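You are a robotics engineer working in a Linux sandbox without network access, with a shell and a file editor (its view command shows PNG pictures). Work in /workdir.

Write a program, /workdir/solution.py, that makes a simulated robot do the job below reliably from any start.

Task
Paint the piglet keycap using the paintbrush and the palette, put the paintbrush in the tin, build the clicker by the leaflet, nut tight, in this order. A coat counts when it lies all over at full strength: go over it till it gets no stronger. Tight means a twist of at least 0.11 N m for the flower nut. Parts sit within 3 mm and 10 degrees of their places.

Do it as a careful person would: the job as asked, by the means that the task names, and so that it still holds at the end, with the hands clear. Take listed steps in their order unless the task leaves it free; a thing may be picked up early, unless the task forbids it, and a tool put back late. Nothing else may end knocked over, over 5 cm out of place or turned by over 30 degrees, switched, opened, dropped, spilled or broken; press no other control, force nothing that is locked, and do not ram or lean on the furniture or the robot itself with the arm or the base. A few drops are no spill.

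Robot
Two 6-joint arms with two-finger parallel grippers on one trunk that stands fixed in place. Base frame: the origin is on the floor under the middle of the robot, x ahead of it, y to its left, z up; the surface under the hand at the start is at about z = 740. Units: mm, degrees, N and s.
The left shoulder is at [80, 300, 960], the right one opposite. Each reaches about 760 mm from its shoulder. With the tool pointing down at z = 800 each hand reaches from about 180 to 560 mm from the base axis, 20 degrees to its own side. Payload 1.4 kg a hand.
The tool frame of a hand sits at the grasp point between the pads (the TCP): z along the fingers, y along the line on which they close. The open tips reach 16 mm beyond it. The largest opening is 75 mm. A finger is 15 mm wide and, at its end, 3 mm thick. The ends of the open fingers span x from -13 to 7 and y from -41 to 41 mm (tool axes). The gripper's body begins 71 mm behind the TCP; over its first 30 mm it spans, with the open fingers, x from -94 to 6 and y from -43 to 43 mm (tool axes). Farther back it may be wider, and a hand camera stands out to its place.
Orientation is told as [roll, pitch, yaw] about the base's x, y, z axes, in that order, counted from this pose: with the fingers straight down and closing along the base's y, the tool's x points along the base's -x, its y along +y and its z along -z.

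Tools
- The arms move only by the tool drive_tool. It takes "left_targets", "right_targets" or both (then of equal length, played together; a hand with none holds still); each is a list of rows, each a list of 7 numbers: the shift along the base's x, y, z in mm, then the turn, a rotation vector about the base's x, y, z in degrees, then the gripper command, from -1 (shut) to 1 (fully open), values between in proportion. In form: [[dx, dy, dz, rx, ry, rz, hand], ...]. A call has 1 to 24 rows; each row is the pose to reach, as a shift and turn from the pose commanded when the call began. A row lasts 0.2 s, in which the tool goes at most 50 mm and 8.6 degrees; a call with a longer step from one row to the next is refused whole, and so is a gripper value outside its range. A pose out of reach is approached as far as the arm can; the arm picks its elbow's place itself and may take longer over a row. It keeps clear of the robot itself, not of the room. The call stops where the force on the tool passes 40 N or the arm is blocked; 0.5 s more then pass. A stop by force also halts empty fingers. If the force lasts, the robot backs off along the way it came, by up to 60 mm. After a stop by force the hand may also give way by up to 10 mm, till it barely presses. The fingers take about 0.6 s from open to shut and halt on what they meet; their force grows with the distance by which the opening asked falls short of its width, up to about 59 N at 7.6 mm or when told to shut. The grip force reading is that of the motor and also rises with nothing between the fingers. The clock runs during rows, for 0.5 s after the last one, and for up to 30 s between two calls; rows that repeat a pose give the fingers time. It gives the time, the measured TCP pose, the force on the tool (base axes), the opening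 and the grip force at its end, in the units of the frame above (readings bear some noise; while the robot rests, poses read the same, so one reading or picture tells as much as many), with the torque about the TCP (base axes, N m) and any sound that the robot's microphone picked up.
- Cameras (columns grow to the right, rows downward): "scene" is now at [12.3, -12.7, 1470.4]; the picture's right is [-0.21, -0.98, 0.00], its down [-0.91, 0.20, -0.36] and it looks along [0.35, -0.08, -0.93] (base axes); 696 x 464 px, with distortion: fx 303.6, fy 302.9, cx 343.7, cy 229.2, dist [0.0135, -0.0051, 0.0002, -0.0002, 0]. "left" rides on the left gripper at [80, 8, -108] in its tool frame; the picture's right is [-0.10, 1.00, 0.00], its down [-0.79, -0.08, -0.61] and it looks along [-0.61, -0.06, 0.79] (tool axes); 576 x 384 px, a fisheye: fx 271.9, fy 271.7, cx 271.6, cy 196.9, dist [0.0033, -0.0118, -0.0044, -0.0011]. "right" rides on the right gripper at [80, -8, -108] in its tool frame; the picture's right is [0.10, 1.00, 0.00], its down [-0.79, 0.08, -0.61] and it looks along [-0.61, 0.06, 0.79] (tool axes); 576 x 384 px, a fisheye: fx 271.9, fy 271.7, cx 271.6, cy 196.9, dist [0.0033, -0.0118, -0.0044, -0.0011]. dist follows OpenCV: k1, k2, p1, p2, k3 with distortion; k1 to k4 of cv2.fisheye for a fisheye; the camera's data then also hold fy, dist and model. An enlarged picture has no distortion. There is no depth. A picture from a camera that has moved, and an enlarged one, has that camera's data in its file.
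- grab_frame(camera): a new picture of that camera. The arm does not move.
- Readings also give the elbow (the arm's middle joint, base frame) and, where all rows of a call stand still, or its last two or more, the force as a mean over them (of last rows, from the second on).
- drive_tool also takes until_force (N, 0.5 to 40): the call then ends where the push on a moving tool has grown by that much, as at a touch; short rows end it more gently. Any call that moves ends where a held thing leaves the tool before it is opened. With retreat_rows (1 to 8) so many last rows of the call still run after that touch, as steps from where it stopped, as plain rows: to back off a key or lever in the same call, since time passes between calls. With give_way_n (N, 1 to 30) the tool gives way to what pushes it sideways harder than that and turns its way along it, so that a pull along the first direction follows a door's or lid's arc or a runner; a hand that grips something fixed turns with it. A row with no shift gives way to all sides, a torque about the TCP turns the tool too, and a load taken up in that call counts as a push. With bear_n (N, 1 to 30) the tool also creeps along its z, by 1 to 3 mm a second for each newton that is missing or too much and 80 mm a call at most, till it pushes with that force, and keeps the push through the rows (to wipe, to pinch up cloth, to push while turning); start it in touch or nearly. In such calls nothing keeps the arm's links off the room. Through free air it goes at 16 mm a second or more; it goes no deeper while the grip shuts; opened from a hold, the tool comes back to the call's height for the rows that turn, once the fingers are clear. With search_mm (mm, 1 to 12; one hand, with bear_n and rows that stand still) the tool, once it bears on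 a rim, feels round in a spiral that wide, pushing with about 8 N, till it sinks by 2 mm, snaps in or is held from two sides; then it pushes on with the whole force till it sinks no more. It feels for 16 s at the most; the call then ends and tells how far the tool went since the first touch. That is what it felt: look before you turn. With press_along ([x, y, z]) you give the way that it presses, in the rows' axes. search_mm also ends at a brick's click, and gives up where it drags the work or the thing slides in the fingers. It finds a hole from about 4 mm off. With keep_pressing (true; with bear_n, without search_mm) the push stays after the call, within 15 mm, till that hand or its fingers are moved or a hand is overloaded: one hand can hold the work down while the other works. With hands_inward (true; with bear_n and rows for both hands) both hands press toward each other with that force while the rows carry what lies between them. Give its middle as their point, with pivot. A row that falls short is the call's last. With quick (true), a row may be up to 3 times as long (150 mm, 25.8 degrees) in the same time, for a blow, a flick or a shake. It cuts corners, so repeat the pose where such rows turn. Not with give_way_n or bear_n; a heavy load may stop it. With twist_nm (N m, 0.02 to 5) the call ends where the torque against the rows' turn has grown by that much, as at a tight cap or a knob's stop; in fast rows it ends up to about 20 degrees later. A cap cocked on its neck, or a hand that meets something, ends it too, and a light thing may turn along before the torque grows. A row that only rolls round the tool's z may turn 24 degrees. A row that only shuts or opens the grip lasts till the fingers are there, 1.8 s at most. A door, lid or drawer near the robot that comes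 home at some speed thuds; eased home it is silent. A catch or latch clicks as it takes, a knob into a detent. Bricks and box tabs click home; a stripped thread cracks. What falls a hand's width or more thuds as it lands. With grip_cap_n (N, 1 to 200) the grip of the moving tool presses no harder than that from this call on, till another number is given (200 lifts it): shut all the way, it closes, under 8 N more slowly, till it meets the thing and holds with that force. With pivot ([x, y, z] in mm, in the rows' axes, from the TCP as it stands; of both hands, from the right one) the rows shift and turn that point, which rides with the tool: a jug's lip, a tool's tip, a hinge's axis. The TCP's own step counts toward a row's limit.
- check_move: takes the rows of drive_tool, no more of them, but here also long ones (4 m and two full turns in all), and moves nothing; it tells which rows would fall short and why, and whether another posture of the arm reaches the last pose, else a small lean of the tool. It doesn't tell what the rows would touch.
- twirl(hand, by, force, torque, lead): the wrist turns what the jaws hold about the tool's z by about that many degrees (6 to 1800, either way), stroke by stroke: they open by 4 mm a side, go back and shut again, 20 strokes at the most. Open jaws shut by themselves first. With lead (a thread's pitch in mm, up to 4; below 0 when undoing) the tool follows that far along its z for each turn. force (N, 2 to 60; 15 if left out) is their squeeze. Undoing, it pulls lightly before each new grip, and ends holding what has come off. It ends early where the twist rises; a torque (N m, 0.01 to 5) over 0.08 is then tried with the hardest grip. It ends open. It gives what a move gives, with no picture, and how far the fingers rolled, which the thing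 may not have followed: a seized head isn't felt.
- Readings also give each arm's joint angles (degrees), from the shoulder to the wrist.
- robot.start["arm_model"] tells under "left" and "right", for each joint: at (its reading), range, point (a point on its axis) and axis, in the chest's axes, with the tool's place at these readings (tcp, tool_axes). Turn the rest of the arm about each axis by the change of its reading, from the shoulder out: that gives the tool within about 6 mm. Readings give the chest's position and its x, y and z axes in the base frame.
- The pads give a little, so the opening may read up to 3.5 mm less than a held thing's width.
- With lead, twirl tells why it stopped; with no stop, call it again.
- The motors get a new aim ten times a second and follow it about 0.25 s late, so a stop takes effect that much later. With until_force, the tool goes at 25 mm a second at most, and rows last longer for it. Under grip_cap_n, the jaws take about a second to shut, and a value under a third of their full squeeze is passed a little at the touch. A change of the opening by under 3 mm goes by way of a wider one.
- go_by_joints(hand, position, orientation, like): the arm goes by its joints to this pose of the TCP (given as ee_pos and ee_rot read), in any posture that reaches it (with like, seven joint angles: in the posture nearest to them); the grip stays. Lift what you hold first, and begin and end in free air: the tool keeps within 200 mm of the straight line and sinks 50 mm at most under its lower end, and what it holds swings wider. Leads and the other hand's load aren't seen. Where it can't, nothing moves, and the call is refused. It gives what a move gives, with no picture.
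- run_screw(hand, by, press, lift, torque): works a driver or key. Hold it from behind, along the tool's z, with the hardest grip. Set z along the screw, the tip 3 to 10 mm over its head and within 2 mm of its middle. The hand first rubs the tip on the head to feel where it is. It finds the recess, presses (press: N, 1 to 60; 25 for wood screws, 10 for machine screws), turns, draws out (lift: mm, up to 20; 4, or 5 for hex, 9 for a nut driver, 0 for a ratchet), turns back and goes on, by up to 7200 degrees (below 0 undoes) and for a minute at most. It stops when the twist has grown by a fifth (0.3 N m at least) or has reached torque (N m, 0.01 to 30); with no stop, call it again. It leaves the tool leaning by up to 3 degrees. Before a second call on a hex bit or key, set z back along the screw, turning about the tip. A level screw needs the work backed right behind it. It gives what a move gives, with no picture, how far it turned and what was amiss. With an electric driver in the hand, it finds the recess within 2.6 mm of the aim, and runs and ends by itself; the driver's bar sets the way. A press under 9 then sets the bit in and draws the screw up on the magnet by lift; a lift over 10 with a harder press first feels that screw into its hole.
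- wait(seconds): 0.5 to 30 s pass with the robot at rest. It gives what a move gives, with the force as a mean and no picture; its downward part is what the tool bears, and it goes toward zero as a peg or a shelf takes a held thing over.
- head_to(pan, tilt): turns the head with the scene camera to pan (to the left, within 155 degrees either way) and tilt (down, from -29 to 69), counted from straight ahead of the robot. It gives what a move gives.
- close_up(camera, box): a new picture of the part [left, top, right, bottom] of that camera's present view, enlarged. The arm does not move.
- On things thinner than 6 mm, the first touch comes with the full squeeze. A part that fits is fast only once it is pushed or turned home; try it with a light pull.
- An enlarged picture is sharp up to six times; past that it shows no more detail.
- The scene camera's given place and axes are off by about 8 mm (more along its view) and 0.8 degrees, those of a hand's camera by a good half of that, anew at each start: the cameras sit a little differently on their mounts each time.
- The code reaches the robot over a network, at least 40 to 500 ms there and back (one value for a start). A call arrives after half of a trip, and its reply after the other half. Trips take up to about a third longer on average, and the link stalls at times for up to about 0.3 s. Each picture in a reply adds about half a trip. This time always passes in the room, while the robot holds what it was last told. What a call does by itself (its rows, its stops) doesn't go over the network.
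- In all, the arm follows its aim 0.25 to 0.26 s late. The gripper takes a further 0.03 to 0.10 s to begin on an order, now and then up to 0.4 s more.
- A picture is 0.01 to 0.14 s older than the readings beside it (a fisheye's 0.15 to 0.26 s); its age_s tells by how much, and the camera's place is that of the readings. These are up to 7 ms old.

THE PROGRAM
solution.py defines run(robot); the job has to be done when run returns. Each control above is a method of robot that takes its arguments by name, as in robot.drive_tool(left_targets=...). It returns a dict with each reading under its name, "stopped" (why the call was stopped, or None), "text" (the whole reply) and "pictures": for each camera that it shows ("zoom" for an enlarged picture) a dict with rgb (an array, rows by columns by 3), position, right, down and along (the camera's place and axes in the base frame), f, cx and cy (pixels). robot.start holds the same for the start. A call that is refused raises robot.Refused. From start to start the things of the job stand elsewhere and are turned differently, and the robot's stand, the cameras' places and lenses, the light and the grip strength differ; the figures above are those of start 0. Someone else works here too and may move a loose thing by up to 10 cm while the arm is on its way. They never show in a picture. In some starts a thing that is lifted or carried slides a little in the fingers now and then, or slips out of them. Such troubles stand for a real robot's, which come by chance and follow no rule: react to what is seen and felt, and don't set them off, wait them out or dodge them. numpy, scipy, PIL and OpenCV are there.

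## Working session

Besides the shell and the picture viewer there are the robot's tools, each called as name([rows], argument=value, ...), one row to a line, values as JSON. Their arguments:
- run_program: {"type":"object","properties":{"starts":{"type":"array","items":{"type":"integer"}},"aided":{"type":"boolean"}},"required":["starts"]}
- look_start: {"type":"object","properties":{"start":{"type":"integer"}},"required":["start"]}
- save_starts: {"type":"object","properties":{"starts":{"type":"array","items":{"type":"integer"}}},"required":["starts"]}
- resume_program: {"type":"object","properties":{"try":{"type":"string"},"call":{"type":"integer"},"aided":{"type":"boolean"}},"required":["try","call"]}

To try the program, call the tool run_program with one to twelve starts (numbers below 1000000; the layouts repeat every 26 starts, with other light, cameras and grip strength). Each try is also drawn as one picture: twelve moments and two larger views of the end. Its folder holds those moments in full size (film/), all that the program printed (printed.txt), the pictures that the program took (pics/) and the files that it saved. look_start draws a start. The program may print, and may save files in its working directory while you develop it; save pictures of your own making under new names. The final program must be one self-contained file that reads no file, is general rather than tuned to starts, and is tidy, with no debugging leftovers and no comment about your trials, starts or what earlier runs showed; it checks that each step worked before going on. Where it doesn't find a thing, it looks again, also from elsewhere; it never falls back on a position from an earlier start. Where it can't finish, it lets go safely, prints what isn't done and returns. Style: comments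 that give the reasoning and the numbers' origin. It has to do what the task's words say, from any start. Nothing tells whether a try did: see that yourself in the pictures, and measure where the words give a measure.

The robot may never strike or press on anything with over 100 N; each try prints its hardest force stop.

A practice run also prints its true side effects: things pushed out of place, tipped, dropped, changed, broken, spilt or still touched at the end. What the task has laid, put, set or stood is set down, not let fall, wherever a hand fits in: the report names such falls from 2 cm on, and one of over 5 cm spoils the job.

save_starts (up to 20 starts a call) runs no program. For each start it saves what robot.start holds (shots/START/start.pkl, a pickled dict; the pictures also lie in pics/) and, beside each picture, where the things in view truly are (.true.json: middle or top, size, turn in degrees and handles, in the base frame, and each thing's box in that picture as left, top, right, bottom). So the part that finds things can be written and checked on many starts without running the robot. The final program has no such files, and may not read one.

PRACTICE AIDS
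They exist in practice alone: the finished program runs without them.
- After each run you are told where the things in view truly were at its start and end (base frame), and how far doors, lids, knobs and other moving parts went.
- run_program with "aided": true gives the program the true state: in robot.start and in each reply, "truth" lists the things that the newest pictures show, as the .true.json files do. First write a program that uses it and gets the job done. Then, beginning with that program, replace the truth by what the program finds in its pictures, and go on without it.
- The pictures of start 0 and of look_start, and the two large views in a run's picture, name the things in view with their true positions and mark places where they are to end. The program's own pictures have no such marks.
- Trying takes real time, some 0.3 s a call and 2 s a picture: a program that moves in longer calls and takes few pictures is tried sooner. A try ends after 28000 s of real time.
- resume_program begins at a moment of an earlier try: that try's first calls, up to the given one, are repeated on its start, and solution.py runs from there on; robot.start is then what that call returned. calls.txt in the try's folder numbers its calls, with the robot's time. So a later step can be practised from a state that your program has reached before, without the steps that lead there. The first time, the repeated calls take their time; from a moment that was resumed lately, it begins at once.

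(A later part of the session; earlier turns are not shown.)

```bash
cd /workdir; cat src/p4*.py src/p5*.py
```

```text
# ---------------------------------------------------------------------------------------------
# Where everything is. The motors' readings and the cameras' mounts are off by some degrees and
# millimetres, so these errors are estimated together with the things' places from every look.
# ---------------------------------------------------------------------------------------------

class Estimate:
    """An iterated Kalman filter over named groups of numbers."""

    def __init__(self):
        self.slots, self.mean, self.covariance = {}, np.zeros(0), np.zeros((0, 0))

    def __getitem__(self, key):
        return self.mean[self.slots[key]]

    def start(self, key, value, spread):
        if key not in self.slots:
            self.slots[key] = len(self.mean) + np.arange(len(spread))
            self.mean = np.pad(self.mean, (0, len(spread)))
            self.covariance = np.pad(self.covariance, (0, len(spread)))
        self.loosen(key, spread, keep=0.0)
        self.mean[self.slots[key]] = value

    def loosen(self, key, spread, keep=1.0):
        slots = self.slots[key]
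        self.mean[slots] *= keep
        self.covariance[slots] *= keep
        self.covariance[:, slots] *= keep
        self.covariance[slots, slots] += np.square(spread)

    def slope(self, function, keys):
        value = function()
        slope = np.zeros((len(value), len(self.mean)))
        for slot in np.concatenate([self.slots[key] for key in keys]):
            self.mean[slot] += 0.01
            slope[:, slot] = (function() - value) / 0.01
            self.mean[slot] -= 0.01
        return value, slope

    def doubt(self, function, keys):
        """The function's value and its covariance."""
        value, slope = self.slope(function, keys)
        return value, slope @ self.covariance @ slope.T

    def update(self, miss, keys, noise):
        """Take in a measurement; miss() tells by how much the estimate disagrees with it."""
        before = self.mean.copy()
        for _ in range(3):
            value, slope = self.slope(miss, keys)
            spread = slope @ self.covariance
            gain = np.linalg.solve(spread @ slope.T + noise, spread).T
            self.mean = before - gain @ (value + slope @ (before - self.mean))
        self.covariance = self.covariance - gain @ spread
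        self.covariance = (self.covariance + self.covariance.T) / 2


SAG = np.array([0.12, 0.2, 0.2, 0.25, 0.2, 0.25])   # the joints' error that changes with posture
SAG_RANGE = 35.0                                    # degrees of travel over which it does so
TABLE_MIDDLE, TABLE_HALF = np.array([450.0, 0.0]), (340, 620)       # all that the arms can reach


class Senses:
    """The robot's readings and pictures, and what follows from them."""

    def __init__(self, robot):
        self.robot, self.reading = robot, robot.start
        self.kinds = dict(KINDS)
        self.lifts = {}         # the things that lie about, with their height over the table
        self.loads = {}         # hand: the thing in it and its pose in that hand's camera
        self.lenses = {eye: View(picture) for eye, picture in robot.start["pictures"].items()}
        self.mounts = {side: inv(self.read(side)) @ self.lenses[side].given for side in SIDE}
        self.scene_given = self.lenses["scene"].given
        self.last_posture = {}
        self.state = Estimate()
        self.state.start("scene", 0, (8, 8, 18, 0.8, 0.8, 0.8))
        for side in SIDE:
            self.state.start((side, "offsets"), 0, np.full(6, 2.0))
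            self.state.start((side, "sag"), 0, SAG)
            self.state.start((side, "mount"), 0, (3, 3, 8, 0.4, 0.4, 0.4))
            self.last_posture[side] = inverse(side, self.read(side))

    def call(self, control, **arguments):
        self.reading = getattr(self.robot, control)(**arguments)
        return self.reading

    def read(self, side):
        """The tool's pose by the motors."""
        roll, pitch, yaw = self.reading[side + "_ee_rot"]
        return at(*self.reading[side + "_ee_pos"]) @ rz(yaw) @ ry(pitch) @ rx(roll) @ DOWN

    def width(self, side):
        return self.reading[side + "_grip_width"]

    def joint_error(self, side):
        return self.state[side, "offsets"] + self.state[side, "sag"]

    def joints(self, side, read=None):
        return inverse(side, self.read(side) if read is None else read) + self.joint_error(side)

    def tool(self, side, read=None):
        """The tool's true pose."""
        return forward(side, self.joints(side, read))

    def mount(self, side):
        return self.mounts[side] @ to_pose(self.state[side, "mount"])

    def camera(self, eye, view=None):
        """The camera's true pose, now or when it took `view`."""
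        if eye == "scene":
            return self.scene_given @ to_pose(self.state["scene"])
        read = None if view is None else view.given @ inv(self.mounts[eye])
        return self.tool(eye, read) @ self.mount(eye)

    def errors(self, eye):
        return ["scene"] if eye == "scene" else [(eye, "offsets"), (eye, "sag"), (eye, "mount")]

    def place(self, name):
        return up(self.lifts[name]) @ on_table(*self.state[name])

    def note_place(self, name, pose, lift=0.0, spread=(40, 40, 20)):
        """Start a thing's estimate anew, as a rule so loosely that the next look decides."""
        self.lifts[name] = lift
        self.state.start(name, (pose[0, 3], pose[1, 3], yaw_of(pose)), spread)

    def hold(self, side):
        """The held thing's pose in the tool's frame."""
        return self.mount(side) @ self.loads[side][1]

    def picture(self, eye, points=None, margin=8.0):
        """A picture enlarged on points in the camera's frame, or a whole one."""
        lens, saturation = self.lenses[eye], 1.0 if eye == "scene" else HAND_SATURATION
        if points is not None:
            pixels = lens.project(points)
            low, high = pixels.min(0), pixels.max(0)
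            aspect = np.array([1.5 if eye == "scene" else 1.0, 1.0])
            side = ((high - low + 2 * margin * lens.f / norm(points).min()) / aspect).max()
            size = aspect * max(side, lens.size[0] / 6 / aspect[0])     # sharp up to six times
            if size[1] < 0.7 * lens.size[1]:
                low = np.clip((low + high - size) / 2, 0, lens.size - size)
                reply = self.robot.close_up(camera=eye, box=[*map(float, np.r_[low, low + size])])
                return View(reply["pictures"]["zoom"], saturation, lens.table)
        return View(self.robot.grab_frame(camera=eye)["pictures"][eye], saturation, lens.table)

    def screens(self, eye, with_load=True):
        """The fingers and their load, which hide things from the hand's camera."""
        if eye == "scene":
            return []
        screens = [apply(inv(self.mount(eye)), solid) for solid in finger_solids(self.width(eye))]
        if with_load and eye in self.loads:
            name, pose = self.loads[eye]
            screens.append(apply(pose, self.kinds[name].shape.points()))
        return screens

    def find_fingers(self, side):
        """Fix the hand's camera to its open fingers."""
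        shape, tips = fingers_shape(self.width(side)), (FINGER_FRONT, 0, FINGER[0][0])
        guess = inv(self.mount(side))
        view = self.picture(side, apply(guess, shape.points()), 10)
        fit = max((Fit(view, shape, guess @ at(x, y, 0), (8, 8, 8, 0.3, 0.3, 0.3), 5)
                   for x in (-6, 0, 6) for y in (-5, 0, 5)), key=lambda fit: fit.share)
        self.log("fingers", side, fit.share, gap(inv(guess), inv(fit.pose)), fit=fit)  #D
        if fit.share < 0.55:
            return False
        self.state.update(lambda: apply(inv(self.mount(side)), tips) - apply(fit.pose, tips),
                          [(side, "mount")], np.diag([0.15, 0.3, 0.5]) ** 2)
        return True

    def allow_for_travel(self, eye):
        """What earlier looks told of the joints' sag fades as the arm moves away."""
        if eye != "scene":
            posture = inverse(eye, self.read(eye))
            keep = 0.98 * np.exp(-0.5 * (norm(posture - self.last_posture[eye]) / SAG_RANGE) ** 2)
            self.state.loosen((eye, "sag"), SAG * np.sqrt(1 - keep ** 2), keep)
            self.last_posture[eye] = posture

    def expect(self, eye, name):
        """A thing's pose in the camera's frame, and how far off that may be."""
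        guess = inv(self.camera(eye)) @ self.place(name)
        _, covariance = self.state.doubt(lambda: gap(self.camera(eye) @ guess, self.place(name)),
                                         self.errors(eye) + [name])
        return guess, np.sqrt(np.diag(covariance))

    def take_in(self, eye, name, fit):
        """Add a sighting to the estimate, unless the thing does not lie flat on the table."""
        keys, period = self.errors(eye) + [name], self.kinds[name].period
        seen = self.camera(eye, fit.view) @ fit.pose
        spin = (self.state[name][2] - yaw_of(seen)) / period
        pose = fit.pose @ rz(period * round(spin))
        noise = fit.covariance + np.diag([0.1, 0.1, 0.25, 0.15, 0.15, 0.1]) ** 2
        if name == "brush":
            noise[3, 3] += 100          # a round rod does not show its roll

        def miss():
            return gap(self.camera(eye, fit.view) @ pose, self.place(name))

        def surprise():
            value, covariance = self.state.doubt(miss, keys)
            return value @ np.linalg.solve(covariance + noise, value)

        self.log("see", eye, name, f"share {fit.share:.2f} seen {fit.seen:.2f} chi {surprise():.0f}", miss(), np.sqrt(np.diag(noise)), fit=fit, sight=(eye, name, pose, noise))  #D
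        if surprise() > 25:         # beyond chance for six numbers: the thing has been moved
            self.note_place(name, self.camera(eye, fit.view) @ pose, self.lifts[name])
            if surprise() > 60:
                return False
        self.state.update(miss, keys, noise)
        return True

    def look_at(self, eye, name):
        """Look at a thing where it is thought to be; whether it is there."""
        kind = self.kinds[name]
        self.allow_for_travel(eye)
        self.state.loosen(name, (0.4, 0.4, 0.3))
        guess, spread = self.expect(eye, name)
        reach = np.clip(2.5 * spread[:3].max(), 3, 6)
        view = self.picture(eye, apply(guess, kind.corners()), 6 + 2 * min(spread[:3].max(), 12))
        guess = inv(self.camera(eye, view)) @ self.place(name)
        fit = Fit(view, kind.shape, guess, 3 * spread + (2, 2, 1, 0.5, 0.5, 3), reach,
                  self.screens(eye))
        if fit.share >= 0.5 and fit.count >= 30:
            if name not in CAPS or read_face(view, fit.pose)[:2] == (name, 0):
                return self.take_in(eye, name, fit)
        self.log("not there", eye, name, fit.share, fit.count, spread, fit=fit)  #D
        return False

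    def look_for(self, eye, names, middle=TABLE_MIDDLE, half=TABLE_HALF, wide=None):
        """Search a part of the table for a thing, or for several caps; those not found."""
        missing, kind = list(names), self.kinds[names[0]]
        wide = wide or self.picture(eye)
        self.allow_for_travel(eye)
        for lift in kind.lifts:
            for place in search(wide, self.camera(eye, wide), kind, middle, half,
                                4 + 3 * len(names), lift):
                if any(self.covers(other, place) for other in self.lifts if other not in missing
                       and self.kinds[other].size.max() > 100 and missing != ["brush"]):
                    continue
                guess = inv(self.camera(eye)) @ place
                _, covariance = self.state.doubt(lambda: gap(self.camera(eye) @ guess, place),
                                                 self.errors(eye))
                spread = 2 * np.sqrt(np.diag(covariance)) + (15, 15, 2, 0.5, 0.5, 15)
                view = self.picture(eye, apply(guess, kind.corners()), 25)
                name, fit = identify(view, names[0], kind, guess, spread,
                                     8 if kind.size.max() > 100 else 5, self.screens(eye))
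                self.log("candidate", eye, names[0], name, place[:2, 3], f"{fit.share:.2f} {fit.count}", fit=fit)  #D
                if name in missing and fit.share >= 0.5 and fit.count >= 30:
                    if self.lifts.get(name) != lift:
                        self.note_place(name, self.camera(eye, view) @ fit.pose, lift)
                    if self.take_in(eye, name, fit):
                        missing.remove(name)
                if not missing:
                    return []
        return missing

    def covers(self, name, pose):
        """Whether a place lies within a thing's footprint, or behind the leaflet's foot."""
        x, y, _ = apply(inv(self.place(name)), pose[:3, 3])
        if name == "leaflet":
            return x > 0 and abs(y) < 230
        length, width, _ = self.kinds[name].size
        return abs(x) < length / 2 and abs(y) < width / 2


# ---------------------------------------------------------------------------------------------
# Moving the arms clear of things
# ---------------------------------------------------------------------------------------------

# The hand as balls (x, y, z, radius in the tool's frame): the gripper's round body, its motor and
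# the wrist about the roll axis, then the camera and its stalk.
HAND_BALLS = np.array(
    [(-44 + 34 * np.cos(a), 34 * np.sin(a), -78, 18) for a in np.radians(range(0, 360, 45))]
    + [(-44, 0, -118, 36), (-44, 0, -170, 42), (80, 0, -108, 24), (35, 0, -112, 14)])
# The plate that carries the shoulders (middle, half size), as the scene camera shows its edge.
PLATE = (at(0, 0, 860), np.array([155.0, 450.0, 45.0]))
OPEN, SHUT = 75.0, 0.0


def finger_balls(width):
    balls = []
    for z in (15.6, 9, 2, -6, -16, -28, -40, -53, -66):
        rear, thick = (np.interp(-z, [-row[0] for row in FINGER], [row[k] for row in FINGER])
                       for k in (1, 2))
        balls += [(x, way * (width + thick) / 2, z - min(thick / 2, 1.5), thick / 2)
                  for x in np.linspace(rear, FINGER_FRONT, 3) for way in (1, -1)]
    return np.array(balls)


def box_distances(box, balls):
    """How far each ball is from a box; below nil inside it."""
    pose, half = box
    beyond = np.abs((balls[:, :3] - pose[:3, 3]) @ pose[:3, :3]) - half
    return norm(np.maximum(beyond, 0)) + np.minimum(beyond.max(1), 0) - balls[:, 3]


def arm_balls(side, q, hand):
    """The forearm, the wrist and the balls `hand`, in the base frame."""
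    elbow, wrist, tool = arm_frames(side, q)
    links = np.vstack([np.linspace(elbow[:3, 3], wrist[:3, 3], 5), apply(wrist, (50, 0, -74))])
    return np.vstack([np.c_[links, np.full(6, 45)], np.c_[apply(tool, hand[:, :3]), hand[:, 3]]])


def whole_arm(side, q, width):
    return arm_balls(side, q, np.vstack([HAND_BALLS, finger_balls(width)[::5]]))


class Room:
    """What an arm must keep clear of, with a given opening and load."""

    def __init__(self, side, width, boxes, other_arm, load=None):
        self.side, self.boxes, self.other_arm = side, boxes, other_arm
        self.hand = np.vstack([HAND_BALLS, finger_balls(width)])
        if load is not None:
            self.hand = np.vstack([self.hand, np.c_[load, np.zeros(len(load))]])

    def clearance(self, q):
        balls = arm_balls(self.side, q, self.hand)
        least = min(box_distances(box, balls).min() for box in self.boxes)
        # Only the fingers and their load come near the table.
        body = balls[:len(balls) - len(self.hand) + len(HAND_BALLS)]
        least = min(least, (body[:, 2] - body[:, 3]).min() - TABLE_Z)
        if self.other_arm is not None:
            apart = norm(balls[:, None, :3] - self.other_arm[:, :3])
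            least = min(least, (apart - balls[:, 3:] - self.other_arm[:, 3]).min() - 15)
        return least

    def ease(self, *tools):
        """How well the arm can take up all these poses, in mm or degrees to spare."""
        postures = [inverse(self.side, tool) for tool in tools]
        least = min(joint_room(q) for q in postures) - 3        # the readings are off by this
        return least if least <= 0 else min(least, *(self.clearance(q) for q in postures))


class Arms(Senses):
    """Moves by the true poses that Senses gives."""

    def __init__(self, robot):
        super().__init__(robot)
        self.openings = {side: OPEN for side in SIDE}
        self.fixtures = {"plate": PLATE}
        self.grip_widths = {}       # hand: the opening when it took its load
        self.lost = set()           # things to be searched for before they are used

    def box(self, name, pose=None):
        pose = self.place(name) if pose is None else pose
        if name == "leaflet":       # with 12 mm to spare, since it is light and tips easily
            lean = np.degrees(np.arctan(LEAFLET_LEAN))
            return pose @ ry(lean) @ at(50, 0, 148), np.array([62.0, 222.0, 160.0])
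        size = self.kinds[name].size
        return pose @ up(size[2] / 2), size / 2

    def load_points(self, name, hold):
        """Points on the edges of a held thing's box, in the tool's frame."""
        length, width, height = self.kinds[name].size
        xs = np.linspace(-length / 2, length / 2, int(length / 20) + 2)
        return apply(hold, list(itertools.product(xs, (-width / 2, width / 2), (0, height))))

    def boxes(self, ignore=()):
        boxes = {**self.fixtures, **{name: self.box(name) for name in self.lifts}}
        return [box for name, box in boxes.items() if name not in ignore]

    def room(self, side, width=None, ignore=(), load=None, alone=False, table=False):
        """load: a thing and its pose in the tool's frame. alone: the other arm will make way."""
        boxes = self.boxes(ignore)
        if table:
            boxes.append((up(TABLE_Z - 500), np.array([2000.0, 2000.0, 500.0])))
        other = other_side(side)
        other_arm = None if alone else whole_arm(other, self.joints(other), self.width(other))
        return Room(side, self.width(side) if width is None else width, boxes, other_arm,
                    None if load is None else self.load_points(*load))

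    def drive(self, side, shifts, **options):
        """Play rows; a stop that was not asked for is trouble."""
        grip = 2 * self.openings[side] / OPEN - 1
        rows = [[*map(float, shift), float(grip)] for shift in shifts]
        stopped = self.call("drive_tool", **{side + "_targets": rows}, **options)["stopped"]
        if side in self.loads and self.width(side) < self.grip_widths[side] - 4:
            self.lose(side)
        if stopped and not options:
            raise Trouble(f"the {side} arm was stopped: {stopped}")
        return stopped

    def lose(self, side):
        name, _ = self.loads[side]
        self.note_place(name, self.camera(side) @ self.loads.pop(side)[1])
        self.lost.add(name)
        raise Trouble(f"the {name} slipped out of the {side} hand")

    def open_to(self, side, width, **options):
        if width != self.openings[side]:
            self.openings[side] = min(width, OPEN)
            self.drive(side, np.zeros((2, 6)), **options)

    def aim(self, side, tool):
        """What the motors read when the tool truly has this pose."""
        return forward(side, inverse(side, tool) - self.joint_error(side))

    def shift_to(self, side, tool):
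        return shift_between(self.read(side), self.aim(side, tool))

    def trace(self, side, tools, **options):
        """Go through poses, a row each, from the first one, which is where the tool was sent."""
        start, *aims = (self.aim(side, tool) for tool in tools)
        return self.drive(side, [shift_between(start, aim) for aim in aims], **options)

    def rise(self, side, height, step=12.0):
        self.shift(side, np.r_[0, 0, height, 0, 0, 0], step)

    def shift(self, side, shift, step=20.0, rest=2, **options):
        """Go in a straight line, `step` mm a row, and rest for the arm to catch up."""
        count = int(np.clip(max(norm(shift[:3]) / step, norm(shift[3:]) / 6) + 1, 1, 24 - rest))
        shares = np.minimum(np.arange(1, count + rest + 1) / count, 1)
        return self.drive(side, shares[:, None] * shift, **options)

    def move(self, side, tool, step=20.0, **options):
        return self.shift(side, self.shift_to(side, tool), step, **options)

    def settle(self, side, tool, within=1.0, tries=5):
        """Bring the tool to a pose within so many mm sideways and twice that in height.

        The joints stick and then jump by millimetres, but they lag alike each time they come
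        down the same way. So each correction is made in a hop of 10 mm.
        """
        for attempt in range(tries):
            shift = self.shift_to(side, tool)
            miss = max(norm(shift[:2]), abs(shift[2]) / 2, 1.5 * norm(shift[3:]))
            if miss < within and attempt:
                return
            share = 1.0 if miss > 1.5 else 0.7
            self.drive(side, [share * shift + (0, 0, hop, 0, 0, 0)
                              for hop in (10, 10, 7.5, 5, 2.5, 0, 0)])

    def route(self, side, goal, room):
        """Postures from here to the goal: as low as leaves 15 mm, drawn in if need be."""
        start, best = self.tool(side), None
        ends = [inverse(side, start), inverse(side, goal)]
        for inward, rise in itertools.product((0, 70, 150), (0, 15, 30, 50, 80, 130)):
            height = min(start[2, 3], goal[2, 3]) + rise
            corners = []
            for end, q in zip((start, goal), ends):
                back = apply(rz(q[0]), (-inward, 0, max(0, height - end[2, 3])))
                corners.append(inverse(side, at(*back) @ end))
            if min(map(joint_room, corners)) < min(0, *map(joint_room, ends)):
                continue
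            legs = [self.leg(side, a, b) for a, b in
                    zip([ends[0], *corners], [*corners, ends[1]])]
            # The first and last legs need be no freer than their ends are.
            wanted = [min(15, room.clearance(ends[0]) - 1), 15, min(15, room.clearance(ends[1]) - 1)]
            spare = min(room.clearance(q) - need for leg, need in zip(legs, wanted)
                        for q in np.linspace(leg[0], leg[-1], 2 * len(leg)))
            if best is None or spare > best[0]:
                best = spare, legs
            if spare >= 0:
                break
        self.log("route", side, inward, rise, best and best[0])  #D
        if best is None or best[0] < -9:
            raise Trouble(f"the {side} arm has no free way")
        # Each leg begins with its corner once more, so that the trailing arm does not cut it.
        return [q for leg in best[1] if np.abs(leg[0] - leg[-1]).max() > 0.01 for q in leg]

    @staticmethod
    def leg(side, start, end):
        """Even steps in the joints, within a row's 50 mm and 8.6 degrees."""
        tools = [forward(side, q) for q in np.linspace(start, end, 9)]
        steps = np.array([shift_between(a, b) for a, b in zip(tools, tools[1:])])
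        count = int(8 * max(norm(steps[:, :3]).max() / 35, norm(steps[:, 3:]).max() / 7)) + 1
        return np.linspace(start, end, count + 1)

    def travel(self, side, goal):
        load = (self.loads[side][0], self.hold(side)) if side in self.loads else None
        postures = self.route(side, goal, self.room(side, load=load, table=True))
        aims = [forward(side, q - self.joint_error(side)) for q in postures + postures[-1:]]
        start = self.read(side)
        for first in range(1, len(aims), 22):
            rows = aims[first:first + 22]
            self.drive(side, [shift_between(start, aim) for aim in rows])
            start = rows[-1]

    def park(self, side):
        if norm(self.shift_to(side, parked(side))[:3]) > 60:
            self.travel(side, parked(side))


def parked(side):
    """Swung out to its side, where the arm hides nothing and leaves the other one free."""
    return at(290, 530 * SIDE[side], 930) @ rz(45 * SIDE[side]) @ DOWN


def other_side(side):
    return "left" if side == "right" else "right"
```

```bash
cd /workdir; cat src/p6*.py
```

```text
# ---------------------------------------------------------------------------------------------
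# Finding, picking up and setting down
# ---------------------------------------------------------------------------------------------

class Grasp(NamedTuple):
    """A way to hold a thing, in its frame: the tool's axis goes through (x, 0, height), and the
    lowest corner of the 13 mm wide fingertips lies at the height `tip`."""

    width: float
    height: float
    tip: float
    x: float = 0
    yaw: float = 0
    lean: float = 0

    @property
    def opening(self):
        return self.width + 18

    @property
    def drawback(self):
        """In mm of ease. Leaning the tool adds reach, but upright and in the middle is surest."""
        return abs(self.lean) / 5 + abs(self.x) / 20

    @functools.cache
    def pose(self):
        slant = np.radians(self.lean)
        beyond = (self.height - self.tip - 6.5 * abs(np.sin(slant))) / np.cos(slant)
        return (at(self.x, 0, self.height) @ rz(self.yaw) @ ry(self.lean) @ DOWN
                @ at(-0.6, 0, beyond - FINGER[0][0]))


def grasps(width, height, tip, xs=(0,), yaws=(0, 180)):
    return [Grasp(width, height, tip, *way)
            for way in itertools.product(xs, yaws, (0, -15, 15, -30, 30, -42))]


QUARTERS = (0, 90, 180, 270)
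GRASPS = {
    # The base is taken by its walls or, where there is no room for that, by a switch's housing.
    "base": grasps(48, 12, 7, (0, -25, 25)) + grasps(15.6, 24, 20, SWITCH_X[1:], QUARTERS),
    "cover": grasps(44, 4.5, 1, (17, -21, 55, -59, 85, -90)),
    "nut": grasps(25.5, 9, 3, yaws=range(0, 360, 36)),
    "brush": grasps(8.5, BRUSH_RADIUS, 0.8),
    **{animal: grasps(29, 7, 2, yaws=QUARTERS) for animal in CAPS},
}


def best_shared(first, second):
    """The highest sum of two scores for the same hand and grasp, and these."""
    return max(((first[key] + second[key], key) for key in first if key in second),
               default=(-np.inf, None))


@functools.cache
def footprint(length, width):
    return np.vstack([rounded(length, width, 1, 15), (0, 0, 0)]) + (0, 0, 5)


def stretch(side, tool):
    """In mm of ease: a stretched arm jumps farther when its joints come unstuck."""
    return max(0, 90 - inverse(side, tool)[2]) / 5


class Hands(Arms):

    def __init__(self, robot):
        super().__init__(robot)
        self.grasps = {}        # hand: how it took its load
        self.table_top = None

    def survey(self):
        """Swing the arms out of the picture and find everything from the head."""
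        rows = {side + "_targets": [[*map(float, share * self.shift_to(side, parked(side))), 0.85]
                                    for share in np.minimum(np.arange(1, 13) / 10, 1)]
                for side in SIDE}
        self.openings = {side: 1.85 * OPEN / 2 for side in SIDE}
        self.call("drive_tool", **rows)
        self.call("head_to", pan=0, tilt=62)
        wide = self.picture("scene")
        self.scene_given = wide.given
        for names in (["base"], ["cover"], ["leaflet"], ["tin"], ["palette"], ["brush"], ["nut"],
                      CAPS):
            self.lost.update(self.look_for("scene", names, wide=wide))
        if self.lifts.get("brush"):
            self.fixtures["rest"] = self.place("brush") @ at(-5, 0, -5), np.array([55, 20, 13.0])
        if "leaflet" in self.lifts:     # it stands at the back of the table, against the wall
            self.fixtures["wall"] = self.place("leaflet") @ at(300, 0, 0), np.array([100, 900, 900])
        self.table_top = self.find_table(wide)

    def find_table(self, wide):
        """The part of the table that is 25 mm or more from its edge, as triangles."""
        rgb, points = wide.plan(inv(self.camera("scene")) @ at(*TABLE_MIDDLE, TABLE_Z),
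                                TABLE_HALF, 5)
        inner = cv2.erode((wide.colours(rgb) == "table").astype(np.uint8), np.ones((11, 11)))
        patches = cv2.connectedComponents(inner)[1]
        largest = np.bincount(patches[inner > 0], minlength=2).argmax()
        things = [apply(self.place(name), self.kinds[name].corners()) for name in self.lifts]
        points = np.vstack([points[patches == largest] + (*TABLE_MIDDLE, 0), *things])
        return Delaunay(cv2.convexHull(points[:, :2].astype(np.float32))[:, 0])

    def vantages(self, side, point, height=110.0):
        """Free poses, best first, from which the hand's camera sees a point past the fingers."""
        room, found = self.room(side, alone=True, table=True), []
        heading = inverse(side, at(*point) @ DOWN)[0]
        for yaw, lean in itertools.product((0, -35, 35, -70, 70), (0, -15, -30)):
            tool = at(*point) @ rz(heading + yaw) @ ry(lean) @ DOWN @ up(-height)
            ease = room.ease(tool)
            if ease > 5:
                found.append((min(ease, 30) + lean / 2 - abs(yaw) / 20, tool))
        return [tool for _, tool in sorted(found, key=lambda entry: -entry[0])]

    def calibrate(self, side):
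        """Learn the arm's errors from the large things: they show the table's plane and link the
        hand's camera to the head's."""
        self.find_fingers(side)
        names = [name for name in ("base", "cover", "palette") if name in self.lifts]
        names.sort(key=lambda name: norm(self.state[name][:2] - arm_root(side)[:2, 3]))
        for name in names[:2]:
            poses = self.vantages(side, self.place(name)[:3, 3], 130)
            if poses:
                other = max(poses, key=lambda tool: norm(gap(poses[0], tool)[3:]))
                for tool in (poses[0], other):
                    self.travel(side, tool)
                    if self.look_for(side, [name], self.state[name][:2], (170, 170)):
                        self.lost.add(name)
                    else:
                        self.lost.discard(name)
                    for near in names:
                        if near != name and self.in_view(side, near):
                            self.look_at(side, near)
        self.park(side)
        self.log("calibrated", side, self.state[side, "offsets"], self.state[side, "mount"], self.state["scene"])  #D

    def in_view(self, eye, name):
        corners = apply(inv(self.camera(eye)) @ self.place(name), self.kinds[name].corners())
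        return self.lenses[eye].shows(self.lenses[eye].project(corners)).mean() > 0.7

    def locate(self, name):
        """If a thing is lost, search for it from the head, and then from either hand."""
        if name not in self.lost:
            return
        for side in SIDE:
            self.park(side)
        missing = self.look_for("scene", [name])
        for y, x in itertools.product((120, -120, 340, -340), (310, 480)):
            side = "left" if y > 0 else "right"
            for tool in self.vantages(side, (x, y, TABLE_Z), 130)[:1] if missing else ():
                self.park(other_side(side))
                self.travel(side, tool)
                missing = self.look_for(side, [name], np.array([x, y]), (170, 170))
        if missing:
            raise Trouble(f"the {name} is nowhere to be seen")
        self.lost.remove(name)

    def confirm(self, side, name):
        """Look at a thing with a hand's camera before acting on its place."""
        before = self.place(name)
        if not self.look_at(side, name) and self.look_for(side, [name], before[:2, 3], (140, 140)):
            self.lost.add(name)
            raise Trouble(f"the {name} is not where it was")
        if norm(gap(before, self.place(name))) > 15:
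            raise Trouble(f"the {name} has been moved")

    def approach(self, side, tool):
        """Travel, after sending the other arm away if it is near."""
        other = other_side(side)
        if norm(self.tool(other)[:2, 3] - tool[:2, 3]) < 350:
            self.park(other)
        self.travel(side, tool)

    def come_down(self, side, name, pose, opening):
        """Lower the tool to a pose in a thing's frame, looking at the thing on the way."""
        def tool(height):
            return up(height) @ self.place(name) @ pose

        close = self.kinds[name].size[2] + 8 - apply(pose, finger_solids(opening)[0])[:, 2].min()
        self.open_to(side, opening)
        self.approach(side, tool(max(close, 50)))
        self.confirm(side, name)
        self.move(side, tool(close), 10.0)
        self.confirm(side, name)
        self.settle(side, tool(close), 1.2)
        self.move(side, tool(0), 4.0)
        self.log("at grasp", side, name, to_six(pose @ DOWN), gap(tool(0), self.tool(side)))  #D

    def grip(self, side, name, grasp):
        self.come_down(side, name, grasp.pose(), grasp.opening)
        self.open_to(side, SHUT)
        if abs(self.width(side) - grasp.width + 0.7) > 3:       # the pads give by 0.7 mm
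            raise Trouble(f"the {side} hand did not get hold of the {name}")

    def pick(self, side, name, grasp):
        self.grip(side, name, grasp)
        # The fingers have drawn the thing to their middle and turned it parallel to them.
        hold = inv(self.tool(side)) @ self.place(name)
        hold[1, 3], hold[:3, :3] = 0, inv(grasp.pose())[:3, :3]
        self.loads[side], self.grasps[side] = (name, inv(self.mount(side)) @ hold), grasp
        self.grip_widths[side] = self.width(side)
        del self.lifts[name]
        self.rise(side, 35, 8.0)
        self.look_in_hand(side)

    def look_in_hand(self, side):
        """Measure how the load sits in the fingers, where it may have slid or turned."""
        name, guess = self.loads[side]
        kind, screens = self.kinds[name], self.screens(side, False)
        view = self.picture(side, apply(guess, kind.corners()), 14)
        # A round rod does not show its roll.
        spread = np.array([2, 2, 2, 0.01 if name == "brush" else 3, 3, 3])
        fit = Fit(view, kind.shape, guess, spread, 3, screens)
        if fit.share < 0.6:
            turns = kind.others if name == "nut" else [turn(inv(self.hold(side))[:3, 1] * angle)
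                                                       for angle in (0, -12, 12)]
            slide = inv(self.hold(side))[:3, 0]
            fit = max([fit] + [Fit(view, kind.shape, guess @ at(*(x * slide)) @ turned,
                                   3 * spread, 5, screens)
                               for x in (0, -6, 6) for turned in turns], key=lambda fit: fit.share)
        self.log("in hand", side, name, f"{fit.share:.2f} {fit.count}", gap(guess, fit.pose), np.sqrt(np.diag(fit.covariance)), to_six(inv(DOWN) @ self.mount(side) @ fit.pose), fit=fit)  #D
        if fit.share >= 0.5:
            self.loads[side] = name, fit.pose
        return fit.share >= 0.5

    def carrying(self, side, pose):
        """The tool's pose that puts its load at `pose`."""
        return pose @ inv(self.hold(side))

    def load_pose(self, side):
        return self.tool(side) @ self.hold(side)

    def easiest(self, side, choices, ignore=()):
        """Of (drawback, pose) choices for a load, the one that the arm comes down to best."""
        room, best = self.room(side, self.grasps[side].opening, ignore, alone=True), (-np.inf, None)
        for drawback, pose in choices:
            tool = self.carrying(side, pose)
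            if 20 - drawback > best[0]:
                ease = room.ease(tool, up(30) @ tool)
                score = min(ease, 20) - drawback - stretch(side, tool)
                if ease > 0 and score > best[0]:
                    best = score, pose
        if best[1] is None:
            raise Trouble(f"the {side} hand cannot take the {self.loads[side][0]} to its place")
        self.log("easiest", side, best[0], to_six(best[1]))  #D
        return best[1]

    def release(self, side):
        del self.loads[side]
        self.open_to(side, self.grasps[side].opening)
        self.rise(side, 35)

    def put_down(self, side, pose):
        name, _ = self.loads[side]
        self.approach(side, self.carrying(side, up(15) @ pose))
        self.look_in_hand(side)
        self.settle(side, self.carrying(side, up(15) @ pose), 3)
        self.move(side, self.carrying(side, up(-1) @ pose), 4.0)
        self.note_place(name, self.load_pose(side), 0.0, (1.5, 1.5, 3))
        self.release(side)
        self.confirm(side, name)

    def put_aside(self, side):
        name, _ = self.loads[side]
        here = self.load_pose(side)
        spots = self.free_spots(name, here[:2, 3], yaw_of(here) + np.r_[0, -45, 45], 25)
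        self.put_down(side, self.easiest(side, [(rank / 30, spot) for rank, spot
                                                in enumerate(itertools.islice(spots, 900))]))

    def is_free(self, name, pose, margin):
        """Whether a thing at `pose` would lie on the table with `margin` round it."""
        points = apply(pose, footprint(*self.kinds[name].size[:2]))
        balls = np.c_[points, np.full(len(points), margin)]
        return (self.table_top.find_simplex(points[:, :2]).min() >= 0
                and all(box_distances(box, balls).min() > 0 for box in self.boxes((name,))))

    def free_spots(self, name, near, yaws, margin):
        """Free places for a thing, nearest to `near` first."""
        grid = np.mgrid[240:560:20, -360:460:20].reshape(2, -1).T
        spots = (on_table(x, y, yaw) for x, y in grid[norm(grid - near).argsort()] for yaw in yaws)
        return (spot for spot in spots if self.is_free(name, spot, margin))

    def grasp_scores(self, name, pose, keys=None, ignore=()):
        """For each hand and grasp that can hold a thing at `pose`: how well."""
        scores, rooms = {}, {}
        if name == "brush" and self.lifts.get(name):
            ignore = ("rest",)      # the fingers fit between its two forks
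        for side, grasp in itertools.product(SIDE, GRASPS[name]) if keys is None else keys:
            if (side, grasp.width) not in rooms:
                rooms[side, grasp.width] = self.room(side, grasp.opening, (name, *ignore),
                                                     alone=True)
            tool = pose @ grasp.pose()
            ease = rooms[side, grasp.width].ease(tool, up(45) @ tool)
            if ease > 0 and pose[2, 3] + grasp.tip > TABLE_Z:
                scores[side, grasp] = min(ease, 15) - grasp.drawback - stretch(side, tool)
        return scores

    def relay_spot(self, name, here, wanted):
        """Where a thing is best laid so that it can be taken as wanted: score, spot and grasp."""
        keys = [key for scores in (here, wanted) for key in sorted(scores, key=scores.get)[-6:]]
        best = (-np.inf, None, None)
        spots = self.free_spots(name, self.state[name][:2], range(0, 360, 30), 25)
        for spot in itertools.islice(spots, 2500):
            there = {key: min(score + key[1].drawback - 12, 0)
                     for key, score in self.grasp_scores(name, spot, keys).items()}
            (first, key), (second, _) = best_shared(here, there), best_shared(there, wanted)
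            if first + second > best[0]:
                best = first + second, spot, key
            if best[0] > max(here.values()) + max(wanted.values()) - 2:
                break
        return best

    def rake(self, name):
        """Draw a thing that no grasp reaches 70 mm nearer, with the fingertips behind it."""
        size, plans = self.kinds[name].size, []
        for side, yaw, lean in itertools.product(SIDE.keys() - self.loads, QUARTERS, (-30, -42)):
            length, width = size[:2] if yaw % 180 == 0 else size[1::-1]
            opening = min(width - 16, 60)
            behind = length / 2 + 12 + min(size[2], BASE_TOP) * np.tan(np.radians(-lean))
            start = rz(yaw) @ Grasp(0, 2, 2, behind, 0, lean).pose()
            pull = rz(yaw) @ at(-80, 0, 0) @ rz(-yaw)
            place = self.place(name)
            ease = self.room(side, opening, (name,), alone=True).ease(
                place @ start, up(45) @ place @ start, place @ pull @ start)
            if ease > 0 and self.is_free(name, place @ pull, 5):
                plans.append((min(ease, 15) + lean / 5, side, opening, start, pull))
        if not plans:
            raise Trouble(f"the {name} is out of reach")
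        _, side, opening, start, pull = max(plans, key=lambda plan: plan[0])
        self.log("rake", side, name, max(plan[0] for plan in plans), to_six(start))  #D
        self.come_down(side, name, start, opening)
        self.move(side, self.place(name) @ pull @ start, 5.0)
        self.shift(side, shift_between(self.place(name) @ pull, self.place(name)) / 10)
        self.rise(side, 45)
        self.note_place(name, self.place(name) @ pull)
        if self.look_for(side, [name], self.state[name][:2], (140, 140)):
            self.lost.add(name)

    def ways_to_take(self, name, wanted=()):
        """The scores of the free hands' grasps for a thing as it lies."""
        self.locate(name)
        keys = [key for key in {*itertools.product(SIDE, GRASPS[name]), *wanted}
                if key[0] not in self.loads]
        return self.grasp_scores(name, self.place(name), sorted(keys))

    def fetch(self, name, wanted):
        """Have a thing in one of the hands and grasps that are scored in `wanted`; the hand.

        If none of them suits the way it lies or is held, it is first laid elsewhere.
        """
        held = {(side, self.grasps[side]): 0 for side in self.loads if self.loads[side][0] == name}
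        for side, _ in held.keys() & wanted.keys():
            return side
        here = held or self.ways_to_take(name, wanted)
        if not here and name != "brush":
            self.rake(name)
            here = self.ways_to_take(name, wanted)
        if not here or not wanted:
            raise Trouble(f"the {name} or its place is out of reach")
        score, key = best_shared(here, wanted)
        # The ease that is worth laying a thing down. A brush on the table is hard to take.
        cost = 40 if name == "brush" else 12
        if score < max(here.values()) + max(wanted.values()) - cost:
            other, spot, first = self.relay_spot(name, here, wanted)
            self.log("relay", name, score, other, None if spot is None else to_six(spot), first)  #D
            if other - cost > score:
                if not held:
                    self.pick(first[0], name, first[1])
                self.put_down(first[0], spot)
                _, key = best_shared(self.grasp_scores(name, self.place(name), wanted), wanted)
        if key is None:
            raise Trouble(f"no grasp takes the {name} to its place")
        self.pick(key[0], name, key[1])
        return key[0]
```

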